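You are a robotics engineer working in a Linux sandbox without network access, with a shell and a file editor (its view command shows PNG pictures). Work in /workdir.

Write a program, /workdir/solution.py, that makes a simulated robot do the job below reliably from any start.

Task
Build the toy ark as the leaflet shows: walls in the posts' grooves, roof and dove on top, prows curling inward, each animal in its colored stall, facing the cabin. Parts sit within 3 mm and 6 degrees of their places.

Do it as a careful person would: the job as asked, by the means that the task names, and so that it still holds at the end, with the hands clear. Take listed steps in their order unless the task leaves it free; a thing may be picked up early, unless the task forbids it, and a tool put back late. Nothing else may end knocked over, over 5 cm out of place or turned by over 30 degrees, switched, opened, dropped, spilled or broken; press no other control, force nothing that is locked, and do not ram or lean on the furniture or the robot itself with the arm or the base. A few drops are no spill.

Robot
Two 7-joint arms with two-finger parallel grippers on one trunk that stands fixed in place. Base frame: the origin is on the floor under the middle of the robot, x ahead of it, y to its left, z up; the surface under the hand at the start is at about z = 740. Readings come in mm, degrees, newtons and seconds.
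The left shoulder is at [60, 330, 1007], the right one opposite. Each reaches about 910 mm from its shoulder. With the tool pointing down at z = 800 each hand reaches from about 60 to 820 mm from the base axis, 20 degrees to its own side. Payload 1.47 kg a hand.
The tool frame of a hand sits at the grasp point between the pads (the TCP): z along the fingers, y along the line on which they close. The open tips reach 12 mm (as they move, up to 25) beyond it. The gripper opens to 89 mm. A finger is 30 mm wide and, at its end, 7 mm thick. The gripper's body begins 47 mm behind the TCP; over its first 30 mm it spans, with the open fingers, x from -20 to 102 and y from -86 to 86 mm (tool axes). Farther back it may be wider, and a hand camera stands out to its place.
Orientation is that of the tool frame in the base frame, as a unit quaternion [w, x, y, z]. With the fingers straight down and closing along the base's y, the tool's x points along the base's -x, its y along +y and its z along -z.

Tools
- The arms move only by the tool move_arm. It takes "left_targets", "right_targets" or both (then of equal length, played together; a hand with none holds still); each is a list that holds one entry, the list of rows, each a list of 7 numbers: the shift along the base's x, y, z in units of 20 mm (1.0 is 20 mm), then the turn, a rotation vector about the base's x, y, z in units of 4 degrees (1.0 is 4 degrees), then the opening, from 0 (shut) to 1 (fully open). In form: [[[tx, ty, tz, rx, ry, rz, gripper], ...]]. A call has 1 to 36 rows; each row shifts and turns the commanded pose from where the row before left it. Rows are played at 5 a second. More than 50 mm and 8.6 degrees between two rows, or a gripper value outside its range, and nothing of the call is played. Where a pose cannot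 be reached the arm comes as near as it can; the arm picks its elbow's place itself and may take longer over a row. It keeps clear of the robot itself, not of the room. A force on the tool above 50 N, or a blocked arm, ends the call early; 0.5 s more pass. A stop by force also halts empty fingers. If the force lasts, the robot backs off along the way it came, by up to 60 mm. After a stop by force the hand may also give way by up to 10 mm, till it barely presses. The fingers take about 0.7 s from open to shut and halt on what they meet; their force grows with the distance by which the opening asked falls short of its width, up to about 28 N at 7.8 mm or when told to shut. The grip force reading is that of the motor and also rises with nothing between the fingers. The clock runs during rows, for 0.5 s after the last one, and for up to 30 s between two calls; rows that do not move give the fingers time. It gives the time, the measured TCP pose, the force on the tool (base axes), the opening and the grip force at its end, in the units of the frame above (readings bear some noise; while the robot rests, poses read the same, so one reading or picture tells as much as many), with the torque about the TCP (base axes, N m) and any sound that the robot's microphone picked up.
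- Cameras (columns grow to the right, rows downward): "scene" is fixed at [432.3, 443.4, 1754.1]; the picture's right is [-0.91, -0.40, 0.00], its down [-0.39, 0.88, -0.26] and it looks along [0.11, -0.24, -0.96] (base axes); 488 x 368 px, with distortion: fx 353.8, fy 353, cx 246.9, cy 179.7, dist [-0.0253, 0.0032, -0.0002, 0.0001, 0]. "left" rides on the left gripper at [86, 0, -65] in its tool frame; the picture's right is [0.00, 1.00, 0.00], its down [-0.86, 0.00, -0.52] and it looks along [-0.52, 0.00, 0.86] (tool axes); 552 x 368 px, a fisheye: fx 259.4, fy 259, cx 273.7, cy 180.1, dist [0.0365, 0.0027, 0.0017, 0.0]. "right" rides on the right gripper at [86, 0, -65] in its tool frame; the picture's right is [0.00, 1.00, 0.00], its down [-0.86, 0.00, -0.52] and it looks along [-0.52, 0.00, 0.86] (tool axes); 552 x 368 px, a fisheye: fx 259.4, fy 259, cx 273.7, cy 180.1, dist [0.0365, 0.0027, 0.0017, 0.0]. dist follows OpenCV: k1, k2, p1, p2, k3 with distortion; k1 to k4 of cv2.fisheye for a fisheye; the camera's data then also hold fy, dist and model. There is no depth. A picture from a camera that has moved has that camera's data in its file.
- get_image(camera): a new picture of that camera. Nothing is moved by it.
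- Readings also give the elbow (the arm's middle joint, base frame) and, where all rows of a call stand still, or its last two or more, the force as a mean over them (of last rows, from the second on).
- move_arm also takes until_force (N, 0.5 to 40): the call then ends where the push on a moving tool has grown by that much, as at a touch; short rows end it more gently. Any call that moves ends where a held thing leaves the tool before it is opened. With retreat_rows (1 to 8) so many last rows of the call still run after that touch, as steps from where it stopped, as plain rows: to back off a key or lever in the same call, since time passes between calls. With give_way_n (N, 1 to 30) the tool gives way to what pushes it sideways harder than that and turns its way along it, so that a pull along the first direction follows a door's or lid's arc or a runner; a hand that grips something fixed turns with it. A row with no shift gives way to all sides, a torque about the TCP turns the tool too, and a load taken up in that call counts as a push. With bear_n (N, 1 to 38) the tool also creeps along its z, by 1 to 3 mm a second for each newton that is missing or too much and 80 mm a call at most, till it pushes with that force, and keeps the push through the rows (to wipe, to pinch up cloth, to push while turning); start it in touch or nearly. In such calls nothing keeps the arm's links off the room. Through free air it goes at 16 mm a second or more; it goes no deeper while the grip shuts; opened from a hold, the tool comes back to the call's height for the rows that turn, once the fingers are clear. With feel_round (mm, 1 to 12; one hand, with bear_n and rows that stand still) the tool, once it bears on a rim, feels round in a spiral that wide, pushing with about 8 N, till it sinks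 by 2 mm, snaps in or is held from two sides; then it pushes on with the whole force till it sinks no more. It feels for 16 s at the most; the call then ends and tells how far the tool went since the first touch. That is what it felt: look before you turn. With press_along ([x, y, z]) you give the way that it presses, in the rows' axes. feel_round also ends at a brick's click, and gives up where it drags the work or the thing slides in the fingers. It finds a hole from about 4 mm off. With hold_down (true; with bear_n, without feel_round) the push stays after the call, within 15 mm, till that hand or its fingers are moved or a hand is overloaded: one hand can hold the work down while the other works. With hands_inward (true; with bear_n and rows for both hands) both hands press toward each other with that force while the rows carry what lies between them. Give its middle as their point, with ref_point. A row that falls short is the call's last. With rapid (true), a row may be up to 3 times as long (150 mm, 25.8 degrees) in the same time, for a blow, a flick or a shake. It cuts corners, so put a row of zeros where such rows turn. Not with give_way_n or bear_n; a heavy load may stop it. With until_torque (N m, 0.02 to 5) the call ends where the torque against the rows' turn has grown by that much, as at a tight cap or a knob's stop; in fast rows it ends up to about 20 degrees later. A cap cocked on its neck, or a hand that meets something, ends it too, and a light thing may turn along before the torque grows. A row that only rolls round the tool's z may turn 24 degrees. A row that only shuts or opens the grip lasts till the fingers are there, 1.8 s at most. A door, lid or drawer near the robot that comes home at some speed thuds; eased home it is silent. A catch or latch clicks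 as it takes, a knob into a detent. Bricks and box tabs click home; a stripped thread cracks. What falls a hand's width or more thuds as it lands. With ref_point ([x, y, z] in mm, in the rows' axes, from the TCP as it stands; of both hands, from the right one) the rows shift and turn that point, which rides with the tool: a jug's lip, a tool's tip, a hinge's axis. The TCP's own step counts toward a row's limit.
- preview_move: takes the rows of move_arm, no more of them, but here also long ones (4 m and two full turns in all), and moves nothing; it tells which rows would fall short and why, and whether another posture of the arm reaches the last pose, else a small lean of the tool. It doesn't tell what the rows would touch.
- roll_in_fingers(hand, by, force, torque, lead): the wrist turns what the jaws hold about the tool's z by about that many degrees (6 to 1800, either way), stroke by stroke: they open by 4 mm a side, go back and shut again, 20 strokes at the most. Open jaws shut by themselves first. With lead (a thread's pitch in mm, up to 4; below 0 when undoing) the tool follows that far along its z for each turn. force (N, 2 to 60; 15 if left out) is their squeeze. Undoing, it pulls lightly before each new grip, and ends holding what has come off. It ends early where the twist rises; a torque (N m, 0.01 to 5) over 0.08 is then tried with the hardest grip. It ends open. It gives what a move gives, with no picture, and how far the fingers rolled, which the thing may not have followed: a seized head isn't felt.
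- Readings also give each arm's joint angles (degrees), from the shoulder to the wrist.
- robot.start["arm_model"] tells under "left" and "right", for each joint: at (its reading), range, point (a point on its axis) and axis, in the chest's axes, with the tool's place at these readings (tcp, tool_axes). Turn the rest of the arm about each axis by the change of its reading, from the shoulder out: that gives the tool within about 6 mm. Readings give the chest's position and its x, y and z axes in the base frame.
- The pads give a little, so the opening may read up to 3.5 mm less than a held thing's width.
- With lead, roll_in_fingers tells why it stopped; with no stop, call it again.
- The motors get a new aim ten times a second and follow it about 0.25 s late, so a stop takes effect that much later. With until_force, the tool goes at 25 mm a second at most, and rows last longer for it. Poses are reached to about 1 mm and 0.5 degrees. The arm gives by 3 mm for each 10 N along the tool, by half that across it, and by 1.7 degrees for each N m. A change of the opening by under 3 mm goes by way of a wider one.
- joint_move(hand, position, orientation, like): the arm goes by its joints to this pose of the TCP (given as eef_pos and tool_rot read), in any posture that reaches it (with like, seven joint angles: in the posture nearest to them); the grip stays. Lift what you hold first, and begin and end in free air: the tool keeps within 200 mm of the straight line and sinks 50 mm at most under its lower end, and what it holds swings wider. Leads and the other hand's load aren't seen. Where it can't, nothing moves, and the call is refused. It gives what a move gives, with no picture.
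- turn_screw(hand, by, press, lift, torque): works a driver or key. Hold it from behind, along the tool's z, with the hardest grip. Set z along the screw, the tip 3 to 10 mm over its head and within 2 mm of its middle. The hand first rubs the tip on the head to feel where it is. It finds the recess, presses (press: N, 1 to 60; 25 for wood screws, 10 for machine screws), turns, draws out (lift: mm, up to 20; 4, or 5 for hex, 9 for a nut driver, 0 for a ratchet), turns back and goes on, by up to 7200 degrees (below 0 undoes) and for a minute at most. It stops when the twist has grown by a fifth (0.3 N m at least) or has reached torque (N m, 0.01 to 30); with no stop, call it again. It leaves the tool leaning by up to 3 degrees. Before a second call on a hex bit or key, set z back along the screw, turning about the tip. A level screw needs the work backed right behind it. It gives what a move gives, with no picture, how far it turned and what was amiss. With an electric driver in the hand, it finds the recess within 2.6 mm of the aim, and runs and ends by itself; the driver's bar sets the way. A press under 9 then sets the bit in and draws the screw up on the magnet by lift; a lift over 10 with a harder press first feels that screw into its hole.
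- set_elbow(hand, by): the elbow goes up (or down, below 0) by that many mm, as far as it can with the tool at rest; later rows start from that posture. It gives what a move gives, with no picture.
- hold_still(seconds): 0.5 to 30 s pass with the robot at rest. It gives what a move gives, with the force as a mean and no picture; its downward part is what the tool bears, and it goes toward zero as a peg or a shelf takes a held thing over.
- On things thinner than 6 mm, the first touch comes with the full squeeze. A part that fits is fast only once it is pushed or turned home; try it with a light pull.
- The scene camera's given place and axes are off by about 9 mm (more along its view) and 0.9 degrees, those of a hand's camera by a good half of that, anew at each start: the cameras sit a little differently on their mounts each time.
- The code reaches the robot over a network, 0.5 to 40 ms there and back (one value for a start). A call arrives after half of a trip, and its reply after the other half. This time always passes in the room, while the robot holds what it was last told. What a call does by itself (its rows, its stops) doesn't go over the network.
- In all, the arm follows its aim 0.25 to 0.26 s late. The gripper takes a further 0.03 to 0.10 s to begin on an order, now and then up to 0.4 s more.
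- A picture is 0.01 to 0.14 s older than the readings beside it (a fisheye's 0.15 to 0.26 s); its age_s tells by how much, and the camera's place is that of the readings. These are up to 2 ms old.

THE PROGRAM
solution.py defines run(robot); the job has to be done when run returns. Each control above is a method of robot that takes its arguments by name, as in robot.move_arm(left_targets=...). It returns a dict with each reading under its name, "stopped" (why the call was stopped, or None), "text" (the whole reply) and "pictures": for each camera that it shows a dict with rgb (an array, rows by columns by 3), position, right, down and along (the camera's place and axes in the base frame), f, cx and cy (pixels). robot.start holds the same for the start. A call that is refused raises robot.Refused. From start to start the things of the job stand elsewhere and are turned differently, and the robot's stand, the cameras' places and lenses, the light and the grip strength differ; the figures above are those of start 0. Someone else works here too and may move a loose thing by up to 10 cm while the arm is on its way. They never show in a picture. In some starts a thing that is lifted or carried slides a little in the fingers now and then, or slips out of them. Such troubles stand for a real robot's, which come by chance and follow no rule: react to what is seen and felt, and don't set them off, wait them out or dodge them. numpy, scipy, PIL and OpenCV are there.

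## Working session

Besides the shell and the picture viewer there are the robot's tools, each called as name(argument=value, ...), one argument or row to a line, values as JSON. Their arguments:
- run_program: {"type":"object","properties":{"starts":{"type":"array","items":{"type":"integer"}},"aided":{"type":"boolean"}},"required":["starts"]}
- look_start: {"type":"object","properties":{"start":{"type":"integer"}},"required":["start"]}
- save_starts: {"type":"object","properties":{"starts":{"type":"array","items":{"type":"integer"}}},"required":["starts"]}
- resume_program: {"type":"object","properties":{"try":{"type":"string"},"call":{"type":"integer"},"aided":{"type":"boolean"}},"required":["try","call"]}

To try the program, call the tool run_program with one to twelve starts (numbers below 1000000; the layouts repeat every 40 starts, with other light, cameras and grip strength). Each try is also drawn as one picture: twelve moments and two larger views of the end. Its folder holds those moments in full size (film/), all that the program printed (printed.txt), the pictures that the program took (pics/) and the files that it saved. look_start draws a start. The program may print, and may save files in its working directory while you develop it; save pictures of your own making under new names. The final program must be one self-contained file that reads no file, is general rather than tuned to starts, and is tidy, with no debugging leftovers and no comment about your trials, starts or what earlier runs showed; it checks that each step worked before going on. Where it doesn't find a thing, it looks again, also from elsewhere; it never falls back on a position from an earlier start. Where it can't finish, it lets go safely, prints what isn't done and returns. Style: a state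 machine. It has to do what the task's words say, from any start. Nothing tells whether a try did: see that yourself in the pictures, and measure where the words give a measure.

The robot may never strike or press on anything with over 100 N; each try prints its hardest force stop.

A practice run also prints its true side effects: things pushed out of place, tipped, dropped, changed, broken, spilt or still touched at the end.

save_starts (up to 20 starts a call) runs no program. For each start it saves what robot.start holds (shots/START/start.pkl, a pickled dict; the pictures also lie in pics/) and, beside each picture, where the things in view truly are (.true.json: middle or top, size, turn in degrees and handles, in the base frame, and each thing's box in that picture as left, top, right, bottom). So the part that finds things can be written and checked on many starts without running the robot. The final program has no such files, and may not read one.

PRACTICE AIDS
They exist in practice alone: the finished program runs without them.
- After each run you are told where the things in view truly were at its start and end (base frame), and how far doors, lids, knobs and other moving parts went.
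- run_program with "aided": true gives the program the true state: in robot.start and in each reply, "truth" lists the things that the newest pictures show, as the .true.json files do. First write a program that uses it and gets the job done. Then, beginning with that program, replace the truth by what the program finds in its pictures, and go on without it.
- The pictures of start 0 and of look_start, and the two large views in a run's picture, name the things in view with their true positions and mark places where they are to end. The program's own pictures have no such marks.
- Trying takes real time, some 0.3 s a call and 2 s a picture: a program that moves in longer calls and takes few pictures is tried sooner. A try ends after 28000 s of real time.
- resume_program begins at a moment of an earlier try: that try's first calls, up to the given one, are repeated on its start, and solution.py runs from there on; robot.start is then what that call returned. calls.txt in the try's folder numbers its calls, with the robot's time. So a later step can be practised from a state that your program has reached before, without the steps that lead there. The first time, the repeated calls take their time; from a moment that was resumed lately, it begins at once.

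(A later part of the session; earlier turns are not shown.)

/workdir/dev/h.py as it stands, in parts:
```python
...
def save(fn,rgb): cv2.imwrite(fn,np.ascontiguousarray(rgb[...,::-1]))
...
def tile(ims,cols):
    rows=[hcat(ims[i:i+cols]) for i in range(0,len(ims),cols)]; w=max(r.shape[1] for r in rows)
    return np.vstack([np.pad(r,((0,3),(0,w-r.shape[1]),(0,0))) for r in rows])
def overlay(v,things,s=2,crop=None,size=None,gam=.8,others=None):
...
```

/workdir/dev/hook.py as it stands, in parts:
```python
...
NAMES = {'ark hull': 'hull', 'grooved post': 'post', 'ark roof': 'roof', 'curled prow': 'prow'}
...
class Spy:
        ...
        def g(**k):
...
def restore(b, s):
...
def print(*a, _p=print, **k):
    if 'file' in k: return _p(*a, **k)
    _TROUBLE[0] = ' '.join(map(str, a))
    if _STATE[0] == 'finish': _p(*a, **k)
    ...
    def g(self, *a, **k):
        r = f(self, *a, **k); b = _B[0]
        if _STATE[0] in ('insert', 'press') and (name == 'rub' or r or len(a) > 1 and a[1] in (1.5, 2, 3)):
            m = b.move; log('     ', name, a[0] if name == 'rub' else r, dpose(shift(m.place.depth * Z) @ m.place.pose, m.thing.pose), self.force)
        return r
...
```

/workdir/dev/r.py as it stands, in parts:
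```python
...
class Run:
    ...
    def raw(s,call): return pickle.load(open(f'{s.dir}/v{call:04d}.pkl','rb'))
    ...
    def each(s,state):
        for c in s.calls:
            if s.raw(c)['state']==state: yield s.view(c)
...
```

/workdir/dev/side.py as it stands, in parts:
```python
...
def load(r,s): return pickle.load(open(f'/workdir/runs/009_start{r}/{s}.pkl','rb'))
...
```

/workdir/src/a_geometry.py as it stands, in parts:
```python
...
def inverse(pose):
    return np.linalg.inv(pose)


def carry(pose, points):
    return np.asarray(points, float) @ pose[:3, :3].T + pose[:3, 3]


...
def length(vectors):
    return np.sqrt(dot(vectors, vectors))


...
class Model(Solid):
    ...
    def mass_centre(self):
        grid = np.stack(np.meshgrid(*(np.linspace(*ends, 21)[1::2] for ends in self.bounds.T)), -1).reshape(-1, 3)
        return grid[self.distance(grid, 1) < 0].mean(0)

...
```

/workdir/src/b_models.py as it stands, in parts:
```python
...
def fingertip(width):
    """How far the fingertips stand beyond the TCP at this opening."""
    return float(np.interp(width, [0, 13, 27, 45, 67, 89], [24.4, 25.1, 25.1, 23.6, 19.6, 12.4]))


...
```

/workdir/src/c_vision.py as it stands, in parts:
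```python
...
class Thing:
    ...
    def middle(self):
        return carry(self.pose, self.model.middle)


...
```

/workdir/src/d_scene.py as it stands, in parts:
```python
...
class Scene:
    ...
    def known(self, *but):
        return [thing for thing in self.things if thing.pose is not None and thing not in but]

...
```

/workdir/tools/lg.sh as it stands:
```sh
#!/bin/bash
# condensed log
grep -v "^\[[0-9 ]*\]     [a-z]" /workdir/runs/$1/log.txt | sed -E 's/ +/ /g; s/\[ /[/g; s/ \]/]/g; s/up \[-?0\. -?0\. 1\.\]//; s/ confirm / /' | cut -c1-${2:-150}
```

View /workdir/view/a.png

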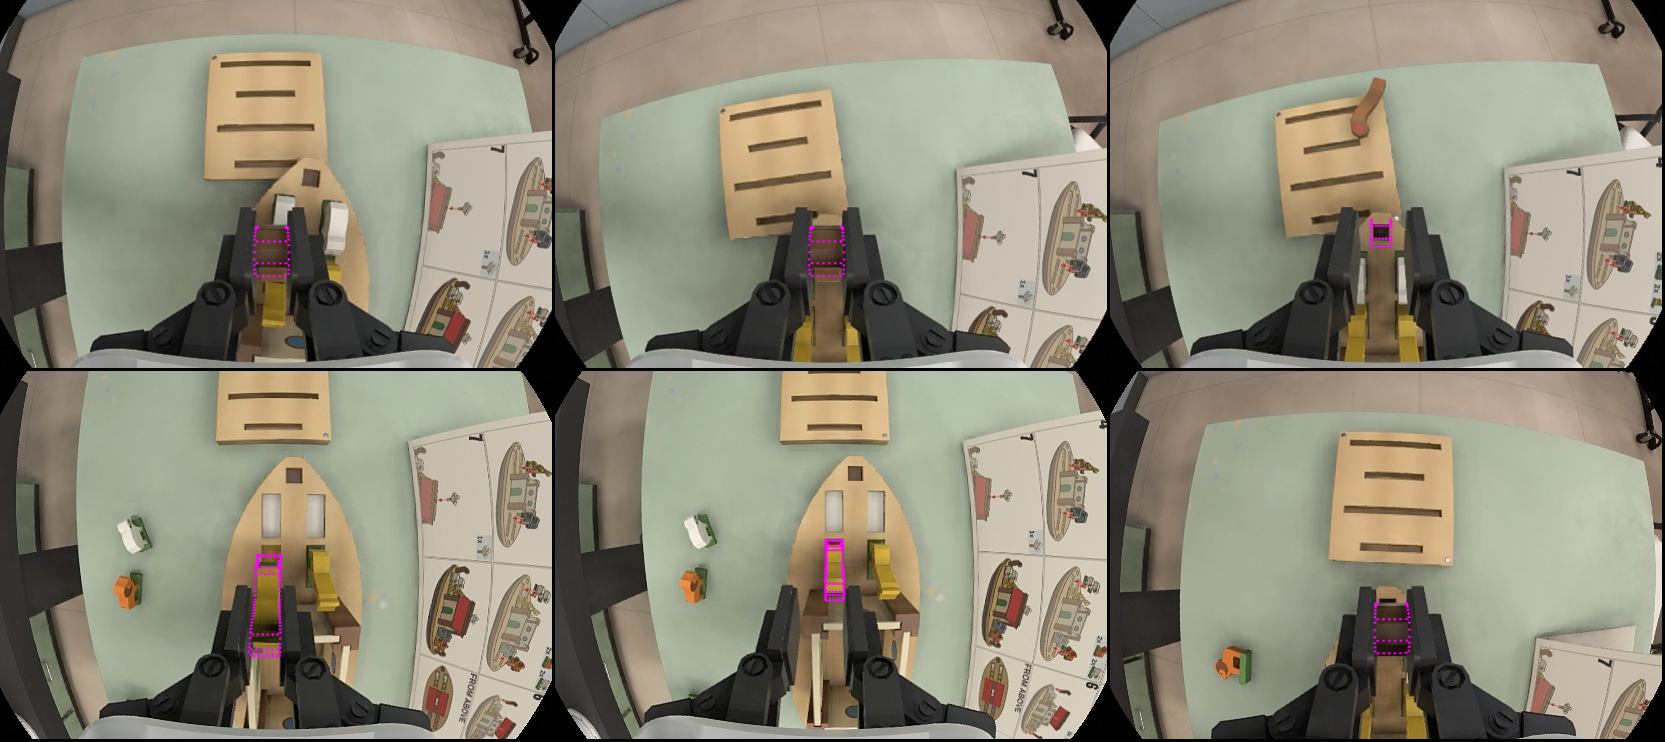

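```bash
cd /workdir && cat > /tmp/s3.py <<'E'
exec(open('/workdir/dev/r.py').read())
for name in sys.argv[1:]:
    R=Run(name); n=0; miss=0
    for c in R.calls:
        d=R.raw(c)
        if d['state'] not in('align','release'): continue
        restore(R.b,d['snap']); part=R.b.move.thing; g=R.b.move.grasp
        if part.pose is None: continue
        T=[t for t in d['truth'] or [] if NAMES.get(t['name'],t['name'].replace('wooden ',''))==part.name and length(t['centre']-part.middle)<30]
        n+=1
        if not T: miss+=1; continue
        t=min(T,key=lambda t:length(t['centre']-part.middle)); e=t['centre']-part.middle
        if t['tilt']>1 or length(e)>2.2:
            com=carry(inverse(g.tool),part.model.mass_centre); pad=carry(g.tool,[0,0,fingertip(g.width)-10])
            print(name,c,d['state'],part.name,'tilt',t['tilt'],'d',e.round(1),'pad',pad.round(0),'com',part.model.mass_centre.round(0),'lean %.0f'%np.degrees(np.arccos(-g.tool[2,2].clip(-1,1))),'w',d['w'])
    print(name,n,miss)
E
python /tmp/s3.py 023_start{0,1,2,5,6,8,9,24,25,31,36,39}; python - <<'E'
import pickle
d=pickle.load(open('/workdir/runs/023_start31/v0748.pkl','rb'))
print([t for t in d['truth'] if 'gir' in t['name']])
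E
```

```text
023_start0 40 10
023_start1 40 10
023_start2 40 10
023_start5 548 align prow tilt 22 d [-0.3 -6.3  0.9] pad [ 7. -0. 58.] com [ 3. -0. 35.] lean 36 w 13.9
023_start5 565 align prow tilt 22 d [-0.3 -5.9  0.3] pad [ 7. -0. 58.] com [ 3. -0. 35.] lean 36 w 13.9
023_start5 626 release dove tilt 0 d [-2.2 -1.1  0.2] pad [-1. -0. 37.] com [-1. -0. 30.] lean 24 w 20.5
023_start5 43 11
023_start6 250 align window wall tilt 1 d [ -0.2   0.4 -14.8] pad [ 0. -0. 43.] com [ 0. -0. 36.] lean 0 w 6.3
023_start6 277 align door wall tilt 0 d [ 0.5  0.4 -3.8] pad [ 0. -0. 43.] com [ 0. -0. 36.] lean 0 w 6.1
023_start6 305 align end wall tilt 1 d [-0.4  0.6 -5.9] pad [ 0. -0. 43.] com [ 0. -0. 36.] lean 0 w 6.4
023_start6 333 align end wall tilt 0 d [ 0.3  0.2 -2.6] pad [ 0. -0. 43.] com [ 0. -0. 36.] lean 0 w 6.0
023_start6 514 align sheep tilt 4 d [-0.  -0.3 -1.6] pad [-6. -0. 26.] com [-0. -0. 18.] lean 0 w 14.4
023_start6 44 12
023_start8 46 12
023_start9 36 10
023_start24 290 align window wall tilt 2 d [  0.4  -0.5 -16. ] pad [ 0. -0. 60.] com [ 0. -0. 36.] lean 36 w 6.0
023_start24 480 align giraffe tilt 2 d [ 0.  -0.3 -3.1] pad [-11.  -0.  36.] com [ 2. -0. 29.] lean 12 w 13.8
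023_start24 656 align prow tilt 3 d [ 0.4  1.3 -0.9] pad [ 7. -0. 58.] com [ 3. -0. 35.] lean 36 w 14.0
023_start24 44 14
023_start25 425 align giraffe tilt 4 d [ 0.2 -1.3 -4.4] pad [-11.  -0.  36.] com [ 2. -0. 29.] lean 12 w 14.0
023_start25 623 align prow tilt 0 d [ 0.5 -1.1 -2.5] pad [ 7. -0. 41.] com [ 3. -0. 35.] lean 0 w 13.9
023_start25 648 align prow tilt 3 d [-0.4  0.4 -1.2] pad [ 7. -0. 58.] com [ 3. -0. 35.] lean 36 w 13.9
023_start25 660 align prow tilt 2 d [-0.3 -0.2 -5.9] pad [ 7. -0. 58.] com [ 3. -0. 35.] lean 36 w 13.9
023_start25 45 8
023_start31 542 align sheep tilt 2 d [ 0.2  0.1 -2.8] pad [-6. -0. 26.] com [-0. -0. 18.] lean 0 w 14.1
023_start31 554 align sheep tilt 3 d [ 0.   0.6 -2.5] pad [-6. -0. 26.] com [-0. -0. 18.] lean 0 w 14.1
023_start31 686 align roof tilt 3 d [-0.5 -0.1 -2.9] pad [21.  0. 52.] com [-0.  0. 20.] lean 24 w 16.1
023_start31 47 10
023_start36 44 12
023_start39 198 align post tilt 1 d [ 2.  -0.3 -4.6] pad [-0.  1. 58.] com [ 1.  1. 41.] lean 0 w 19.9
023_start39 209 release post tilt 0 d [ 2.6 -0.9  0.8] pad [-0.  1. 58.] com [ 1.  1. 41.] lean 0 w 28.2
023_start39 272 align door wall tilt 2 d [-0.5  0.9 -2.1] pad [-15.  -0.  46.] com [ 0. -0. 36.] lean 12 w 6.0
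023_start39 56 10
[{'name': 'wooden giraffe', 'centre': [716.0, 110.0, 827.0], 'size': [42.0, 16.0, 80.0], 'yaw': -90.0, 'tilt': 0, 'foot_top_z': [787.0, 867.0]}]
```

```bash
cd /workdir && cat > /tmp/v2.py <<'E'
exec(open('/workdir/dev/r.py').read())
R=Run(sys.argv[1]); ims=[]; V=list(R.each(sys.argv[2]))[-6:]
th=min([p for p in R.S.known() if p.name==sys.argv[3]],key=lambda p:length(p.middle[:2]-np.array(eval(sys.argv[4]))))
for v in V:
    ims.append(overlay(v,[th],crop=th,size=400,others=R.S.known()))
    print(v.call,[ (t['centre'],t['tilt']) for t in v.truth if sys.argv[3] in t['name']])
save('/workdir/view/a.png',tile(ims,3))
E
python /tmp/v2.py 023_start31 inspect giraffe "(674,112)"; ls runs/023_start31/film | tail -4; tools/lg.sh 023_start31 150 | sed -n '/^\[5[3-6][0-9] /p' | head -24
```

```text
722 [([716.0, 110.0, 827.0], 0)]
727 [([716.0, 110.0, 827.0], 0)]
732 [([716.0, 110.0, 827.0], 0)]
738 [([716.0, 110.0, 827.0], 0)]
743 [([716.0, 110.0, 827.0], 0)]
748 [([716.0, 110.0, 827.0], 0)]
08_797s.png
09_982s.png
10_1149s.png
11_1317s.png
[533 942] approach sheep True 1.60 [0.46 -0.44 0. 0. -0. -0.46] TRUE [-0. -0.4 0.2] yaw 0 tilt 0
[537 950] picked w 14.1 dev [0.52 0. -0.48 0. -0.1 0.]
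[542 959] align hull True 1.67 [0.38 0.02 0. -0. 0. -0.36] TRUE [0.6 -0.1 0.2] yaw 0 tilt 0
[542 959] slippage 0.0 TRUE [0.2 0.1 -2.8] yaw 0 tilt 2
[546 966] glide True [0.55 0.4 -3.49 0. -0.07 0.15] [-0.4 -0.3 0.2]
[547 967] glide True [0.65 0.4 -3.49 0. -0.07 0.15] [-0.4 1.3 0.8]
[548 969] rub 0.6 [0.81 0.84 -3.58 0.08 -0.15 -0.01] [-0.9 0.4 4.3]
[549 970] glide True [0.71 0.84 -3.58 0.08 -0.15 -0.01] [-0.9 0.5 -0.1]
[550 973] rub 1.2 [0.95 1.09 -3.49 0. -0.07 -0.01] [-1.2 -1.3 4.2]
[551 974] glide True [0.95 0.99 -3.39 0. -0.07 -0.01] [0. 0.1 0.7]
[551 974] state withdraw
[554 976] align hull True 1.65 [0.08 -0.11 0. -0. 0. -0.12] TRUE [0.7 0. 0.2] yaw 0 tilt 0
[554 976] slippage 0.0 TRUE [0. 0.6 -2.5] yaw 0 tilt 3
[558 982] glide True [0.13 -0.46 -3.29 -0.49 -0.07 0.11] [0.3 -0.2 0.2]
[559 983] glide True [0.33 -0.16 -3.29 -0.49 -0.07 0.11] [0.4 0. 0.6]
[560 986] rub 0.6 [0.55 0.15 -3.67 -0.32 -0.23 0.02] [-2. 0.6 3.7]
[561 987] glide True [0.55 0.15 -3.57 -0.32 -0.23 0.02] [0.4 -0.5 1.3]
[562 989] rub 1.2 [0.8 0.41 -3.66 -0.24 -0.31 0.02] [-1.9 -0.8 5.6]
[563 990] glide True [0.86 0.37 -3.65 -0.16 -0.39 0.02] [-0.7 0.2 1.6]
[563 990] seated at [0.86 0.37 2.85 -0.16 -0.39 0.02] F [-0.7 0.2 1.6]
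[567 996] release sheep True 1.74 [0.19 0. 0. -0.15 -0.43 -0.03] TRUE [-0.4 -0.1 -0.3] yaw 0 tilt 0
[567 996] ===== left sheep [464.3 -125.2 739.8] yaw -0.6  cost 1.0 lean 0 0 -> [674. 159. 787.] tool [-6. -0. 41.]
```

View /workdir/view/a.png

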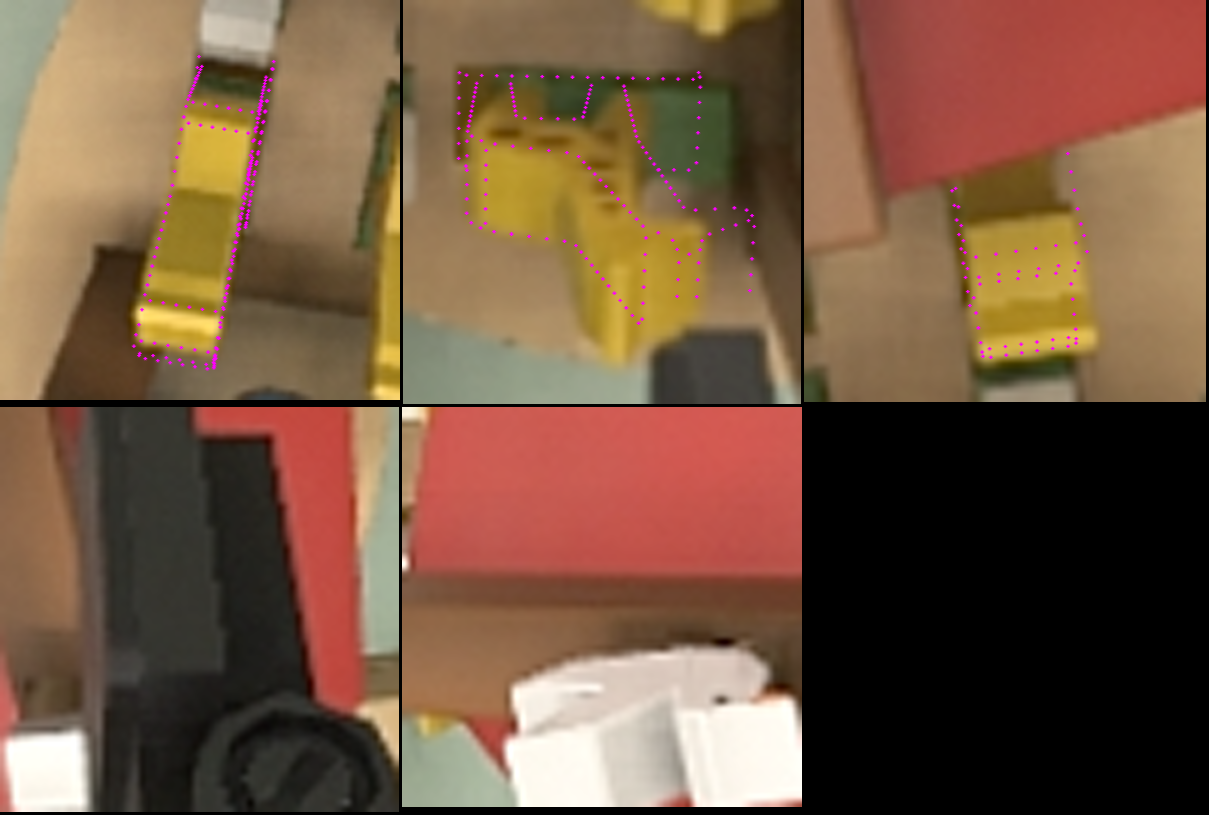

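```bash
cd /workdir && tools/lg.sh 023_start39 150 | grep -E "sheep|SETBACK" | cut -c1-140; tools/lg.sh 023_start9 150 | grep -A8 "state drag" | head -3;  tools/lg.sh 023_start1 150 | grep -E "sheep|search cpu" | cut -c1-140
```

```text
[102 178] ===== left sheep [779. 64.5 739.2] yaw 136.2  cost 2.8 lean 24 24 -> [460. -295. 739.] STOP tool [6. -0. 47.]
[109 190] approach sheep True 1.59 [-0.21 -0.03 0. 0. 0. 0.07] TRUE [-0.6 0.1 0.8] yaw -0 tilt 0
[126 218] release sheep True 1.61 [0.34 -0.02 0. 0. 0. -0.09] TRUE [-0. -0. 0.8] yaw 0 tilt 0
[489 850] ===== left sheep [460. -294.7 739.2] yaw 89.9  cost 2.4 lean 12 12 -> [691. 88. 787.] tool [3. -0. 46.]
[496 867] approach sheep True 1.73 [-0.16 -0.17 0. -0. -0. -0.22] TRUE [-0.2 0.1 0.8] yaw 0 tilt 0
[515 900] release sheep True 1.64 [0.56 0.51 0.02 0.2 -0.33 -0.05] TRUE [-0.1 -0.1 0.3] yaw 0 tilt 0
[515 900] ===== right sheep [621.2 -341.9 739.2] yaw -177.5  cost 7.2 lean 12 12 -> [470. 0. 739.] STOP tool [-10. -0. 36.]
[522 917] approach sheep True 1.65 [0.05 -0.33 -0. 0. -0. -0.19] TRUE [-0.5 -0.4 0.8] yaw 1 tilt 0
[539 948] release sheep True 1.55 [0.28 -0.61 -0. 0. 0. 0.28] TRUE [0. 0.6 0.8] yaw -0 tilt 0
[539 948] ===== left sheep [470.3 -0.6 739.2] yaw 0.3  cost 1.0 lean 0 0 -> [650. 89. 787.] tool [-6. -0. 41.]
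[546 964] approach sheep True 1.44 [0.28 0.48 0. 0. -0. -0.38] TRUE [-0.3 0.1 0.8] yaw 0 tilt 0
[565 999] release sheep True 1.56 [-0.08 0.72 0.01 0.55 -0.88 -0.18] TRUE [0.4 0.3 0.3] yaw 0 tilt 0
[696 1217] inspect sheep True 1.12 [2.78 -0.35 -0.05 -1.64 -0.82 -179.84] TRUE [0.3 1.7 0.3] yaw -180 tilt 0
[696 1217] inspect sheep True 1.05 [-0.2 -0.6 -0.04 -0.57 -0. -0.26] TRUE [0.6 -0.5 0.3] yaw 0 tilt 0
[696 1217] ===== left sheep [650.7 86.6 786.7] yaw 88.8  cost 1.2 lean 0 0 -> [470. 0. 739.] STOP tool [-0. -0. 43.]
[703 1243] approach sheep True 1.31 [0.63 -0.41 -0.01 -0.44 0.03 0.22] TRUE [0. 1.1 0.3] yaw 180 tilt 0
[720 1275] release sheep True 1.38 [1.07 1.01 0. -0. -0. 0.29] TRUE [0.2 -0. 0.8] yaw 180 tilt 0
[720 1275] ===== left sheep [471.1 1. 739.2] yaw 0.3  cost 1.0 lean 0 0 -> [650. 89. 787.] tool [-6. -0. 41.]
[726 1295] approach sheep True 1.32 [-0.49 -0.54 -0. 0. -0. -0.34] TRUE [0.7 0.5 0.8] yaw -180 tilt 0
[746 1336] release sheep True 1.30 [-0.42 0.86 -0.01 0.39 -0.96 -0.21] TRUE [-0.1 -0.2 0.3] yaw -180 tilt 0
[777 1385] inspect sheep True 1.14 [1.56 -0.37 0.02 -0.37 -0.31 -179.9] TRUE [-0.1 0.6 0.3] yaw 0 tilt 0
[777 1385] inspect sheep True 1.02 [2.76 0.31 -0.03 -1.64 0.36 -179.74] TRUE [0.2 0.9 0.3] yaw 179 tilt 0
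[777 1385] ===== left sheep [692.8 84.6 786.7] yaw 88.7 up [0. -0.01 1.] cost 1.3 lean 1 0 -> [470. 0. 739.] STOP tool [-0. -0. 43.]
[784 1411] approach sheep True 1.20 [0.78 -0.56 -0.02 -0.84 0.56 0.07] TRUE [-0.1 -0. 0.3] yaw 179 tilt 0
[801 1443] release sheep True 1.47 [1.44 0. -0. 0. -0. 0.11] TRUE [-1.1 -0. 0.8] yaw 180 tilt 0
[801 1443] ===== left sheep [651.1 87.5 786.7] yaw 88.6 up [-0. 0.01 1.] cost 1.1 lean 1 0 -> [515. 90. 739.] STOP tool [-6. -0. 41.]
[807 1460] approach sheep True 1.32 [0.12 -0.3 -0.01 -0.71 -1.38 -0.01] TRUE [-0.1 0.9 0.3] yaw 0 tilt 0
[825 1493] release sheep True 1.49 [-0.08 -0.08 -0. -0. 0. -0.15] TRUE [1.4 0.1 0.8] yaw 0 tilt 0
[825 1493] ===== left sheep [471.4 0. 739.2] yaw 0.1  cost 1.0 lean 0 0 -> [693. 88. 787.] tool [-6. -0. 41.]
[831 1513] approach sheep True 1.34 [-2.46 0.29 -0. 0. -0. 0.39] TRUE [1.3 -0.3 0.8] yaw 179 tilt 0
[852 1555] release sheep True 1.32 [0.09 0.21 -0. 0.32 0.27 0.22] TRUE [-0.5 0.5 0.3] yaw 179 tilt 0
[852 1555] ===== left sheep [514.9 89.9 739.2] yaw -0.1  cost 1.0 lean 0 0 -> [651. 89. 787.] tool [-6. -0. 41.]
[858 1577] approach sheep True 1.48 [1.16 -0.07 0. 0. -0. 0.13] TRUE [0.2 0.2 0.8] yaw 0 tilt 0
[864 1589] SETBACK in transport transport: the left arm was stopped (left hand): the held thing left the tool; the commanded pose is now the
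[912 1672] inspect sheep True 1.08 [1.08 -0.46 -0.02 -1.41 0.45 179.97] TRUE [-0.5 1.1 0.3] yaw -1 tilt 0
[912 1672] END ['post', 'sheep', 'sheep'] cpu 192 MB 204 setbacks 1
[542 950] state drag
[547 959] state search
[557 973] search cpu 2 missing []
[78 107] survey cpu 63 missing ['sheep']
[116 185] search cpu 10 missing ['sheep']
[154 242] search cpu 12 missing ['sheep']
[192 310] search cpu 13 missing ['sheep']
[212 354] search cpu 4 missing []
[558 957] ===== left sheep [462.9 169.2 739.7] yaw 40.9  cost 1.0 lean 0 0 -> [682. 97. 787.] tool [-6. -0. 41.]
[564 970] approach sheep True 0.92 [1.03 0.95 0. 0. -0. -6.82] TRUE [-0.7 1. 0.3] yaw -11 tilt 0
[582 1001] release sheep True 1.05 [-0.39 0.01 -0.01 1.93 -0.71 0.48] TRUE [-0.7 -0.5 -0.2] yaw -1 tilt 0
[582 1001] ===== left sheep [494.1 -179.7 739.7] yaw -89.4  cost 1.0 lean 0 0 -> [640. 96. 787.] tool [-6. -0. 41.]
[588 1011] approach sheep True 1.12 [0.17 0.56 0. -0. -0. 0.06] TRUE [-0.7 -0.5 0.3] yaw -1 tilt 0
[606 1040] release sheep True 1.08 [-0.2 -0.26 0. -0.41 -0.33 0.11] TRUE [-0.3 -0.1 -0.2] yaw 0 tilt 0
[738 1258] inspect sheep True 0.93 [0.46 -0.94 0.02 -0.86 -0.15 0.17] TRUE [0.2 0.2 -0.3] yaw 0 tilt 0
[738 1258] inspect sheep True 0.88 [-0.21 -0.63 0.05 -1.94 1.13 -0.2] TRUE [0. -0.5 -0.2] yaw 0 tilt 0
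[770 1314] inspect sheep True 1.00 [0.13 -0.21 0.02 -0.53 -0.04 0.08] TRUE [0.1 0.1 -0.3] yaw 0 tilt 0
[770 1314] inspect sheep True 0.85 [0.12 -0.3 -0. -0.73 0.08 -0.14] TRUE [0. -0.6 -0.2] yaw 0 tilt 0
```

```bash
cd /workdir && wc -l src/* && cat src/a_geometry.py src/b_models.py
```

```text
  240 src/a_geometry.py
  133 src/b_models.py
  363 src/c_vision.py
  252 src/d_scene.py
  170 src/e_arm.py
  234 src/f_plan.py
  323 src/g_build.py
 1715 total
import itertools
from collections import Counter
from functools import cached_property, lru_cache
from typing import NamedTuple

import cv2
import numpy as np
from scipy.spatial import ConvexHull, cKDTree
from scipy.spatial.transform import Rotation

X, Y, Z = np.eye(3)


# ------------------------------------------------------------------ poses and solids

def shift(*step):
    pose = np.eye(4)
    pose[:3, 3] = np.hstack(step)
    return pose


def turn(axis, degrees=1.0):
    pose = np.eye(4)
    pose[:3, :3] = cv2.Rodrigues(np.radians(degrees) * np.asarray(axis, float))[0]
    return pose


def flat(x, y, z, yaw):
    return shift(x, y, z) @ turn(Z, yaw)


def inverse(pose):
    return np.linalg.inv(pose)


def carry(pose, points):
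    return np.asarray(points, float) @ pose[:3, :3].T + pose[:3, 3]


def heading(direction):
    return np.degrees(np.arctan2(direction[1], direction[0]))


def twist(start, end):
    """Rotation vector, in degrees and base axes, from one pose to another."""
    return Rotation.from_matrix(end[:3, :3] @ start[:3, :3].T).as_rotvec(degrees=True)


def dot(first, second):
    return np.einsum("...i,...i", first, second)


def length(vectors):
    return np.sqrt(dot(vectors, vectors))


def unit(vectors):
    return vectors / (length(vectors)[..., None] + 1e-12)


def oblong(x, y, long, wide):
    return [(x + a * long / 2, y + b * wide / 2) for a, b in ((-1, -1), (1, -1), (1, 1), (-1, 1))]


def circle(x, y, radius, corners=12):
    angles = np.arange(corners) * 2 * np.pi / corners
    return np.c_[x + radius * np.cos(angles), y + radius * np.sin(angles)]


class Prism:
    """A polygon, with holes if any, drawn out along one axis and painted in one colour."""

    def __init__(self, paint, axis, low, high, outline, holes=()):
        self.paint, self.low, self.high = paint, low, high
        self.axes = {"x": np.array([Y, Z, X]), "y": np.array([X, Z, Y]), "z": np.eye(3)}[axis]
        loops = []
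        for index, loop in enumerate([outline, *holes]):
            loop = np.array(loop, float)
            anticlockwise = cv2.contourArea(loop.astype("f4"), oriented=True) > 0
            loops.append(loop if anticlockwise == (index == 0) else loop[::-1])
        self.corners = np.vstack(loops)
        self.sides = np.vstack([np.roll(loop, -1, 0) - loop for loop in loops])
        self.before = np.vstack([loop - np.roll(loop, 1, 0) for loop in loops])
        self.normals = unit(self.sides)[:, ::-1] * [1, -1]
        self.shares = self.sides / dot(self.sides, self.sides)[:, None]
        self.bounds = np.array([[*self.corners.min(0), low], [*self.corners.max(0), high]])
        self.is_box = len(self.corners) == 4 and not self.sides.prod(1).any()

    def covers(self, points):
        across, up = points[:, 0] - self.corners[:, :1], points[:, 1] - self.corners[:, 1:]
        run, rise = self.sides.T[..., None]
        return np.logical_xor.reduce(((up < 0) != (up < rise)) & ((across * rise < up * run) == (rise > 0)))

    def distance(self, points):
        """Signed distance of points from the surface, below zero inside."""
        points = points @ self.axes.T
        offset = points[:, None, :2] - self.corners
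        along = np.clip(dot(offset, self.shares), 0, 1)
        rim = length(offset - along[..., None] * self.sides).min(1) * np.where(self.covers(points), -1, 1)
        cap = np.maximum(self.low - points[:, 2], points[:, 2] - self.high)
        return np.hypot(np.maximum(rim, 0), np.maximum(cap, 0)) + np.minimum(np.maximum(rim, cap), 0)

    def range(self, eye, rays):
        """How far each ray goes before it meets the prism."""
        found, eye, rays = np.full(len(rays), np.inf), self.axes @ eye, self.axes @ rays.T + 1e-9
        first, second = (self.bounds - eye)[..., None] / rays
        enter, leave = np.minimum(first, second).max(0), np.maximum(first, second).min(0)
        near = np.flatnonzero((enter <= leave) & (leave > 0))
        if self.is_box or not len(near):
            found[near] = enter[near]
            return found
        rays, offset = rays[:, near], eye[:2] - self.corners
        height = dot(offset, self.normals)
        front = height > 0
        reach = -height[front, None] / (self.normals[front] @ rays[:2])
        along = dot(offset, self.shares)[front, None] + reach * (self.shares[front] @ rays[:2])
        level = eye[2] + reach * rays[2]
        met = (reach > 0) & (along >= 0) & (along <= 1) & (level >= self.low) & (level <= self.high)
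        found[near] = np.where(met, reach, np.inf).min(0, initial=np.inf)
        if not self.low <= eye[2] <= self.high:
            reach = (min(max(eye[2], self.low), self.high) - eye[2]) / rays[2]
            met = (reach > 0) & self.covers(eye + (reach * rays).T)
            found[near[met]] = reach[met]
        return found

    def edges(self, step):
        """Rows of point, direction and the normals of both faces, along all outward edges."""
        def spread(size):
            count = max(1, int(size / step + 0.43))
            return (np.arange(count) + 0.5) / count

        rows = []
        for corner, side, before, normal in zip(self.corners, self.sides, self.before, self.normals):
            for part, (level, cap) in itertools.product(spread(length(side)), ((self.low, -Z), (self.high, Z))):
                rows.append([[*corner + part * side, level], [*unit(side), 0], [*normal, 0], cap])
            if unit(before) @ normal > 0.55:
                for part in spread(self.high - self.low):
                    level = self.low + part * (self.high - self.low)
                    rows.append([[*corner, level], Z, [*normal, 0], [*unit(before)[::-1] * [1, -1], 0]])
        return np.array(rows) @ self.axes

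    def skin(self, step):
        """Rows of point and normal, spread over all faces."""
        def spread(low, high):
            count = max(1, round((high - low) / step))
            return low + (np.arange(count) + 0.5) * (high - low) / count

        grid = np.array(list(itertools.product(spread(*self.bounds[:, 0]), spread(*self.bounds[:, 1]))))
        rows = [[[*point, level], cap] for point in grid[self.covers(grid)]
                for level, cap in ((self.low, -Z), (self.high, Z))]
        for corner, side, normal in zip(self.corners, self.sides, self.normals):
            rows += [[[*corner + along * unit(side), level], [*normal, 0]]
                     for along in spread(0, length(side)) for level in spread(self.low, self.high)]
        return np.array(rows) @ self.axes


def block(paint, x, y, z):
    return Prism(paint, "z", *z, oblong(np.mean(x), np.mean(y), x[1] - x[0], y[1] - y[0]))


class Solid:
    """Prisms that move as one."""

    def __init__(self, prisms):
        self.prisms = prisms
        self.corners = np.vstack([np.c_[prism.corners, np.full(len(prism.corners), level)] @ prism.axes
                                  for prism in prisms for level in (prism.low, prism.high)])
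        self.bounds = np.array([self.corners.min(0), self.corners.max(0)])
        self.middle = self.bounds.mean(0)
        self.radius = length(self.bounds[1] - self.middle)

    def distance(self, points, limit=1e3):
        """Signed distance of points from the solid, no greater than the limit."""
        found = np.full(len(points), float(limit))
        for prism in self.prisms:
            low, high = prism.bounds @ prism.axes
            near = ((points > low - limit) & (points < high + limit)).all(1)
            if near.any():
                found[near] = np.minimum(found[near], prism.distance(points[near]))
        return found

    def cast(self, pose, eye, rays):
        """How far rays from the eye go before they meet the solid at this pose."""
        ranges, offset = np.full(len(rays), np.inf), carry(pose, self.middle) - eye
        near = np.flatnonzero(offset @ offset - (rays @ offset) ** 2 < self.radius ** 2)
        if len(near):
            eye, rays = (eye - pose[:3, 3]) @ pose[:3, :3], rays[near] @ pose[:3, :3]
            ranges[near] = np.min([prism.range(eye, rays) for prism in self.prisms], 0)
        return ranges


class Model(Solid):
    """A solid with the sample points by which it is recognised, measured and avoided."""

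    def __init__(self, name, prisms, step, turns=(180,)):
        super().__init__(prisms)
        self.name, self.turns = name, turns
        edges = np.vstack([prism.edges(step) for prism in prisms])
        self.edges = edges[self.distance(edges[:, 0] + 0.1 * (edges[:, 2] + edges[:, 3]), 1) > 0]
        skins = [prism.skin(1.6 * step) for prism in prisms]
        paints = np.concatenate([[prism.paint] * len(skin) for prism, skin in zip(prisms, skins)])
        skin = np.vstack(skins)
        bare = self.distance(skin[:, 0] + 0.02 * skin[:, 1], 1) > 0
        self.skin, self.skin_paints = skin[bare], paints[bare]
        self.cloud = np.vstack([self.edges[:, 0], self.skin[:, 0]])
        self.paint = np.bincount(self.skin_paints).argmax()

    @cached_property
    def probes(self):
        """A few skin samples with their paints, and weights by which small patches of paint count too."""
        chosen, weights = [], []
        for paint in np.unique(self.skin_paints):
            index = np.flatnonzero(self.skin_paints == paint)
            share = np.sqrt(len(index) / len(self.skin))
            index = np.random.default_rng(0).permutation(index)[:int(8 + 110 * share ** 2)]
            chosen += list(index)
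            weights += [share / len(index)] * len(index)
        return self.skin[chosen], self.skin_paints[chosen], np.array(weights)

    @cached_property
    def mass_centre(self):
        grid = np.stack(np.meshgrid(*(np.linspace(*ends, 21)[1::2] for ends in self.bounds.T)), -1).reshape(-1, 3)
        return grid[self.distance(grid, 1) < 0].mean(0)

    @cached_property
    def rests(self):
        """The poses in which it can stay on a level surface, its middle above the origin; upright first."""
        planes, downs = ConvexHull(self.corners).equations, [-Z]
        for plane in planes[np.argsort(-planes @ [*self.mass_centre, 1])]:
            foot = self.mass_centre - plane[:3] * (plane @ [*self.mass_centre, 1])
            steady = (planes @ [*foot, 1]).max() < 0.01 and plane[2] < 0.99
            if steady and max(plane[:3] @ down for down in downs) < 0.98:
                downs.append(plane[:3])
        rests = []
        for down in downs:
            axis = np.cross(down, -Z) if abs(down[2]) < 0.9999 else Y
            rest = turn(unit(axis), np.degrees(np.arccos(-down[2])))
            rests.append(shift(-carry(rest, self.middle)[:2], -carry(rest, self.corners)[:, 2].min()) @ rest)
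        return rests


# ------------------------------------------------------------------ the toy

TABLE, WOOD, BROWN, CREAM, RED, ORANGE, YELLOW, GREY, WHITE, GREEN, BLUE, BLACK = range(12)

DECK, CABIN, RIDGE = 54.0, 72.0, 50.0
STALL_DEPTH, POST_DEPTH, PROW_DEPTH, PLUG_DEPTH, PEG_DEPTH = 6.5, 14.0, 14.0, 8.0, 14.0
POST_SOCKETS = [(55, 36, 0), (-55, 36, 90), (-55, -36, 180), (55, -36, -90)]
STALLS = {"elephant": (96, GREY), "giraffe": (-96, YELLOW), "lion": (144, ORANGE), "sheep": (-144, WHITE)}
STALL_ROW, PROW_END = 21.0, 182.0
RACK_SLOTS = [(-57, 62), (-19, 100), (19, 62), (57, 100)]
HOLDER_SLOTS = [(-58, 16), (0, 9.5), (58, 16)]
SLOT_FLOOR, SLOT_DEPTH = 6.0, 14.0


def decal(paint, thickness, outline):
    return Prism(paint, "y", -thickness / 2 - 0.05, thickness / 2 + 0.05, outline)


def hull_model(beam=(72, 71.5, 70.2, 68, 64.6, 58.9, 51, 40.1, 25.8, 7.7), stall=(41.2, 17.2), socket=(21, 15)):
    half = np.c_[[0, 30, 60, 80, 100, 120, 140, 160, 180, 200], beam]
    half = np.vstack([half[:0:-1] * [-1, 1], half])
    outline = np.vstack([half, half[::-1] * [1, -1]])
    floors = [(paint, STALL_DEPTH, oblong(x, y, *stall))
              for x, paint in STALLS.values() for y in (-STALL_ROW, STALL_ROW)]
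    floors += [(BROWN, POST_DEPTH, oblong(x, y, socket[0], socket[0])) for x, y, _ in POST_SOCKETS]
    floors += [(BROWN, PROW_DEPTH, oblong(x, 0, socket[1], socket[1])) for x in (-PROW_END, PROW_END)]
    prisms = [Prism(WOOD, "z", 0, DECK, outline, [hole for _, _, hole in floors])]
    prisms += [Prism(paint, "z", 0, DECK - depth, hole) for paint, depth, hole in floors]
    model = Model("hull", prisms, 5)
    model.edges = model.edges[model.edges[:, 0, 2] > DECK - STALL_DEPTH - 0.1]
    upward = model.skin[:, 1, 2] > 0.5
    model.skin, model.skin_paints = model.skin[upward], model.skin_paints[upward]
    return model


def post_model(groove=7.2, depth=5, foot=14):
    g, d = groove / 2, depth - 10
    notched = [(10, 10), (-10, 10), (-10, g), (d, g), (d, -g), (-10, -g), (-10, -10),
               (-g, -10), (-g, d), (g, d), (g, -10), (10, -10)]
    return Model("post", [block(BROWN, (-10, 10), (-10, 10), (0, foot)), Prism(BROWN, "z", foot, 86, notched)], 3,
                 (30, -30))


def wall_model(name, long, paint, pictures):
    prisms = [block(CREAM, (-long / 2, long / 2), (-3, 3), (0, 71))]
    return Model(name, prisms + [decal(paint, 6, outline) for outline in pictures], 4, ())


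def animal_model(name, outline, spots=()):
    prisms = [block(GREEN, (-20, 20), (-8, 8), (0, 8)), Prism(STALLS[name][1], "y", -7, 7, outline)]
    return Model(name, prisms + [decal(BROWN, 14, spot) for spot in spots], 2.5)


def roof_model(ridge=138, long=138, eave=(52, 10, 13), shoulder=35, plug=(44, 31), hole=8.5):
    wide, under, over = eave
    section = [(-wide, under), (wide, under), (wide, over), (8, shoulder), (-8, shoulder), (-wide, over)]
    return Model("roof", [Prism(RED, "x", -long / 2, long / 2, section),
                          Prism(BROWN, "z", shoulder, 50, oblong(0, 0, ridge, 16), [oblong(0, 0, hole, hole)]),
                          block(WOOD, (-plug[0], plug[0]), (-plug[1], plug[1]), (0, under))], 4, ())


def stand_model(name, long, wide, slots, boards=()):
    plate = Prism(WOOD, "z", 0, SLOT_FLOOR + SLOT_DEPTH, oblong(0, 0, long, wide), [oblong(*slot) for slot in slots])
    return Model(name, [plate] + [Prism(CREAM, "z", SLOT_FLOOR, 77, oblong(*board)) for board in boards], 5)


def leaflet_model():
    """The leaning sheet; the bare table before it is part of what it is known by."""
    model = Model("leaflet", [Prism(WHITE, "y", -208, 208, [(0, 0), (4, 0), (142, 268), (138, 268)])], 8)
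    sheet = model.skin[(model.skin[:, 1, 0] < 0) & (model.skin[:, 0, 2] < 70)]
    apron = np.array([[(x, y, 0), Z] for x in (-8, -20) for y in range(-200, 201, 20)] +
                     [[(x, y, 0), Z] for x in (2, 10, 18) for y in (-235, -220, 220, 235)])
    model.skin, model.skin_paints = np.vstack([sheet, apron]), np.repeat([WHITE, TABLE], [len(sheet), len(apron)])
    return model


GIRAFFE = [(-17, 8), (-11.5, 8), (-10.2, 27), (0, 27), (2, 8), (7.2, 8), (8, 36), (13, 65), (21, 63.5), (22, 67.5),
           (14.5, 74), (13.5, 80), (11, 80), (10.3, 74), (7.3, 72), (-1.3, 43), (-14.5, 39), (-17.5, 35)]
LION = [(-19, 8), (-13.4, 8), (-12, 17.5), (1, 17.5), (1.5, 8), (8.4, 8), (9, 20), (14.2, 23), (16, 27), (21, 29),
        (21.3, 33.5), (18.3, 38), (14.2, 43), (5.7, 44.5), (0, 40), (-1.5, 33), (-17.2, 32), (-19.7, 27)]
ELEPHANT = [(-19.7, 8), (-11, 8), (-10.5, 18), (-3, 18), (-2.5, 8), (6.3, 8), (6.5, 28), (12, 30), (14.7, 27),
            (16.7, 14), (20.7, 14.5), (22, 30), (20, 42.5), (13, 48), (-1, 45), (-12, 45.5), (-18, 40), (-20.3, 32)]
SHEEP = [(-14, 8), (-9, 8), (-8.7, 16), (2.7, 16), (3, 8), (8, 8), (8.7, 18), (11.4, 24), (18.5, 24.5), (21.4, 29),
         (17.4, 36.5), (10.4, 38), (7, 35), (-3.6, 36.5), (-13.6, 34.5), (-18.7, 28.5), (-17, 20), (-14, 18)]
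DOVE = [(-4, 22), (5, 22), (11, 27), (13, 33), (18, 35), (14, 36.5), (10, 40), (5, 38.5), (3, 35), (-1, 46),
        (-10, 50), (-8, 34.5), (-19.5, 35.5), (-16.5, 27.5)]
PROW = [(-7, 0), (7, 0), (7, 16), (8.3, 28), (13.6, 43.5), (14.4, 58), (9.6, 66.5), (1, 68.7), (-5.6, 64.5),
        (-6, 57), (0, 54.5), (1, 45), (-4.2, 29), (-7, 16)]
DOOR = [(-14, 1), (14, 1), *circle(0, 39, 14)[:7]]

MODELS = {model.name: model for model in (
    hull_model(), leaflet_model(), post_model(), roof_model(),
    wall_model("door wall", 98, GREEN, [DOOR]),
    wall_model("window wall", 98, BLUE, [circle(-20, 48, 9), circle(20, 48, 9)]),
    wall_model("end wall", 60, BLUE, [circle(0, 48, 9)]),
    animal_model("giraffe", GIRAFFE), animal_model("lion", LION, [circle(7.5, 32.5, 9)]),
    animal_model("elephant", ELEPHANT), animal_model("sheep", SHEEP),
    Model("dove", [Prism(WHITE, "y", -6, 6, DOVE), Prism(BROWN, "z", 0, 22, circle(0, 0, 3.7))], 2.5),
    Model("prow", [Prism(BROWN, "y", -7, 7, PROW)], 2.5),
    stand_model("rack", 125, 143, [(0, y, long, 7.5) for y, long in RACK_SLOTS]),
    stand_model("full rack", 125, 143, [], [(0, y, long - 2, 6) for y, long in RACK_SLOTS]),
    stand_model("holder", 160, 40, [(x, 0, wide, wide) for x, wide in HOLDER_SLOTS]))}


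# ------------------------------------------------------------------ the hand

FULL_OPENING = 89.0
NOMINAL_MOUNT = shift(86, 0, -65)
NOMINAL_MOUNT[:3, :3] = np.array([[0, 1, 0], [-0.8558, 0, -0.5174], [-0.5174, 0, 0.8558]]).T


def fingertip(width):
    """How far the fingertips stand beyond the TCP at this opening."""
    return float(np.interp(width, [0, 13, 27, 45, 67, 89], [24.4, 25.1, 25.1, 23.6, 19.6, 12.4]))


@lru_cache(None)
def hand_solid(width, with_camera=True):
    """Fingers, linkage, body and wrist in the tool frame."""
    pad, tip = width / 2, fingertip(width)
    elbow_y, elbow_z = np.interp(width, [13, 44, 89], [60, 73, 86]), np.interp(width, [13, 44, 89], [-37, -44, -60])
    prisms = [block(BLACK, (-28, 37), (-56, 56), (-100, -45)), block(BLACK, (-46, 46), (-56, 56), (-290, -100))]
    link = np.array([(pad + 3, tip - 40), (pad + 18, tip - 40), (elbow_y, elbow_z), (elbow_y, -85), (12, -85), (12, -47)])
    for side in (-1, 1):
        prisms += [block(BLACK, (-15.5, 15.5), sorted(side * np.array([pad, pad + 7.5])), (tip - 42, tip)),
                   block(BLACK, (-10, 10), sorted(side * np.array([pad + 7.5, pad + 13])), (tip - 42, tip - 9)),
                   Prism(BLACK, "x", -16, 16, link * [side, 1])]
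    if with_camera:
        prisms += [block(BLACK, (-61, -28), (-22, 22), (-124, -80)), block(BLACK, (70, 116), (-23, 23), (-102, -53)),
                   block(BLACK, (36, 75), (-14, 14), (-130, -80))]
    return Solid(prisms)
```

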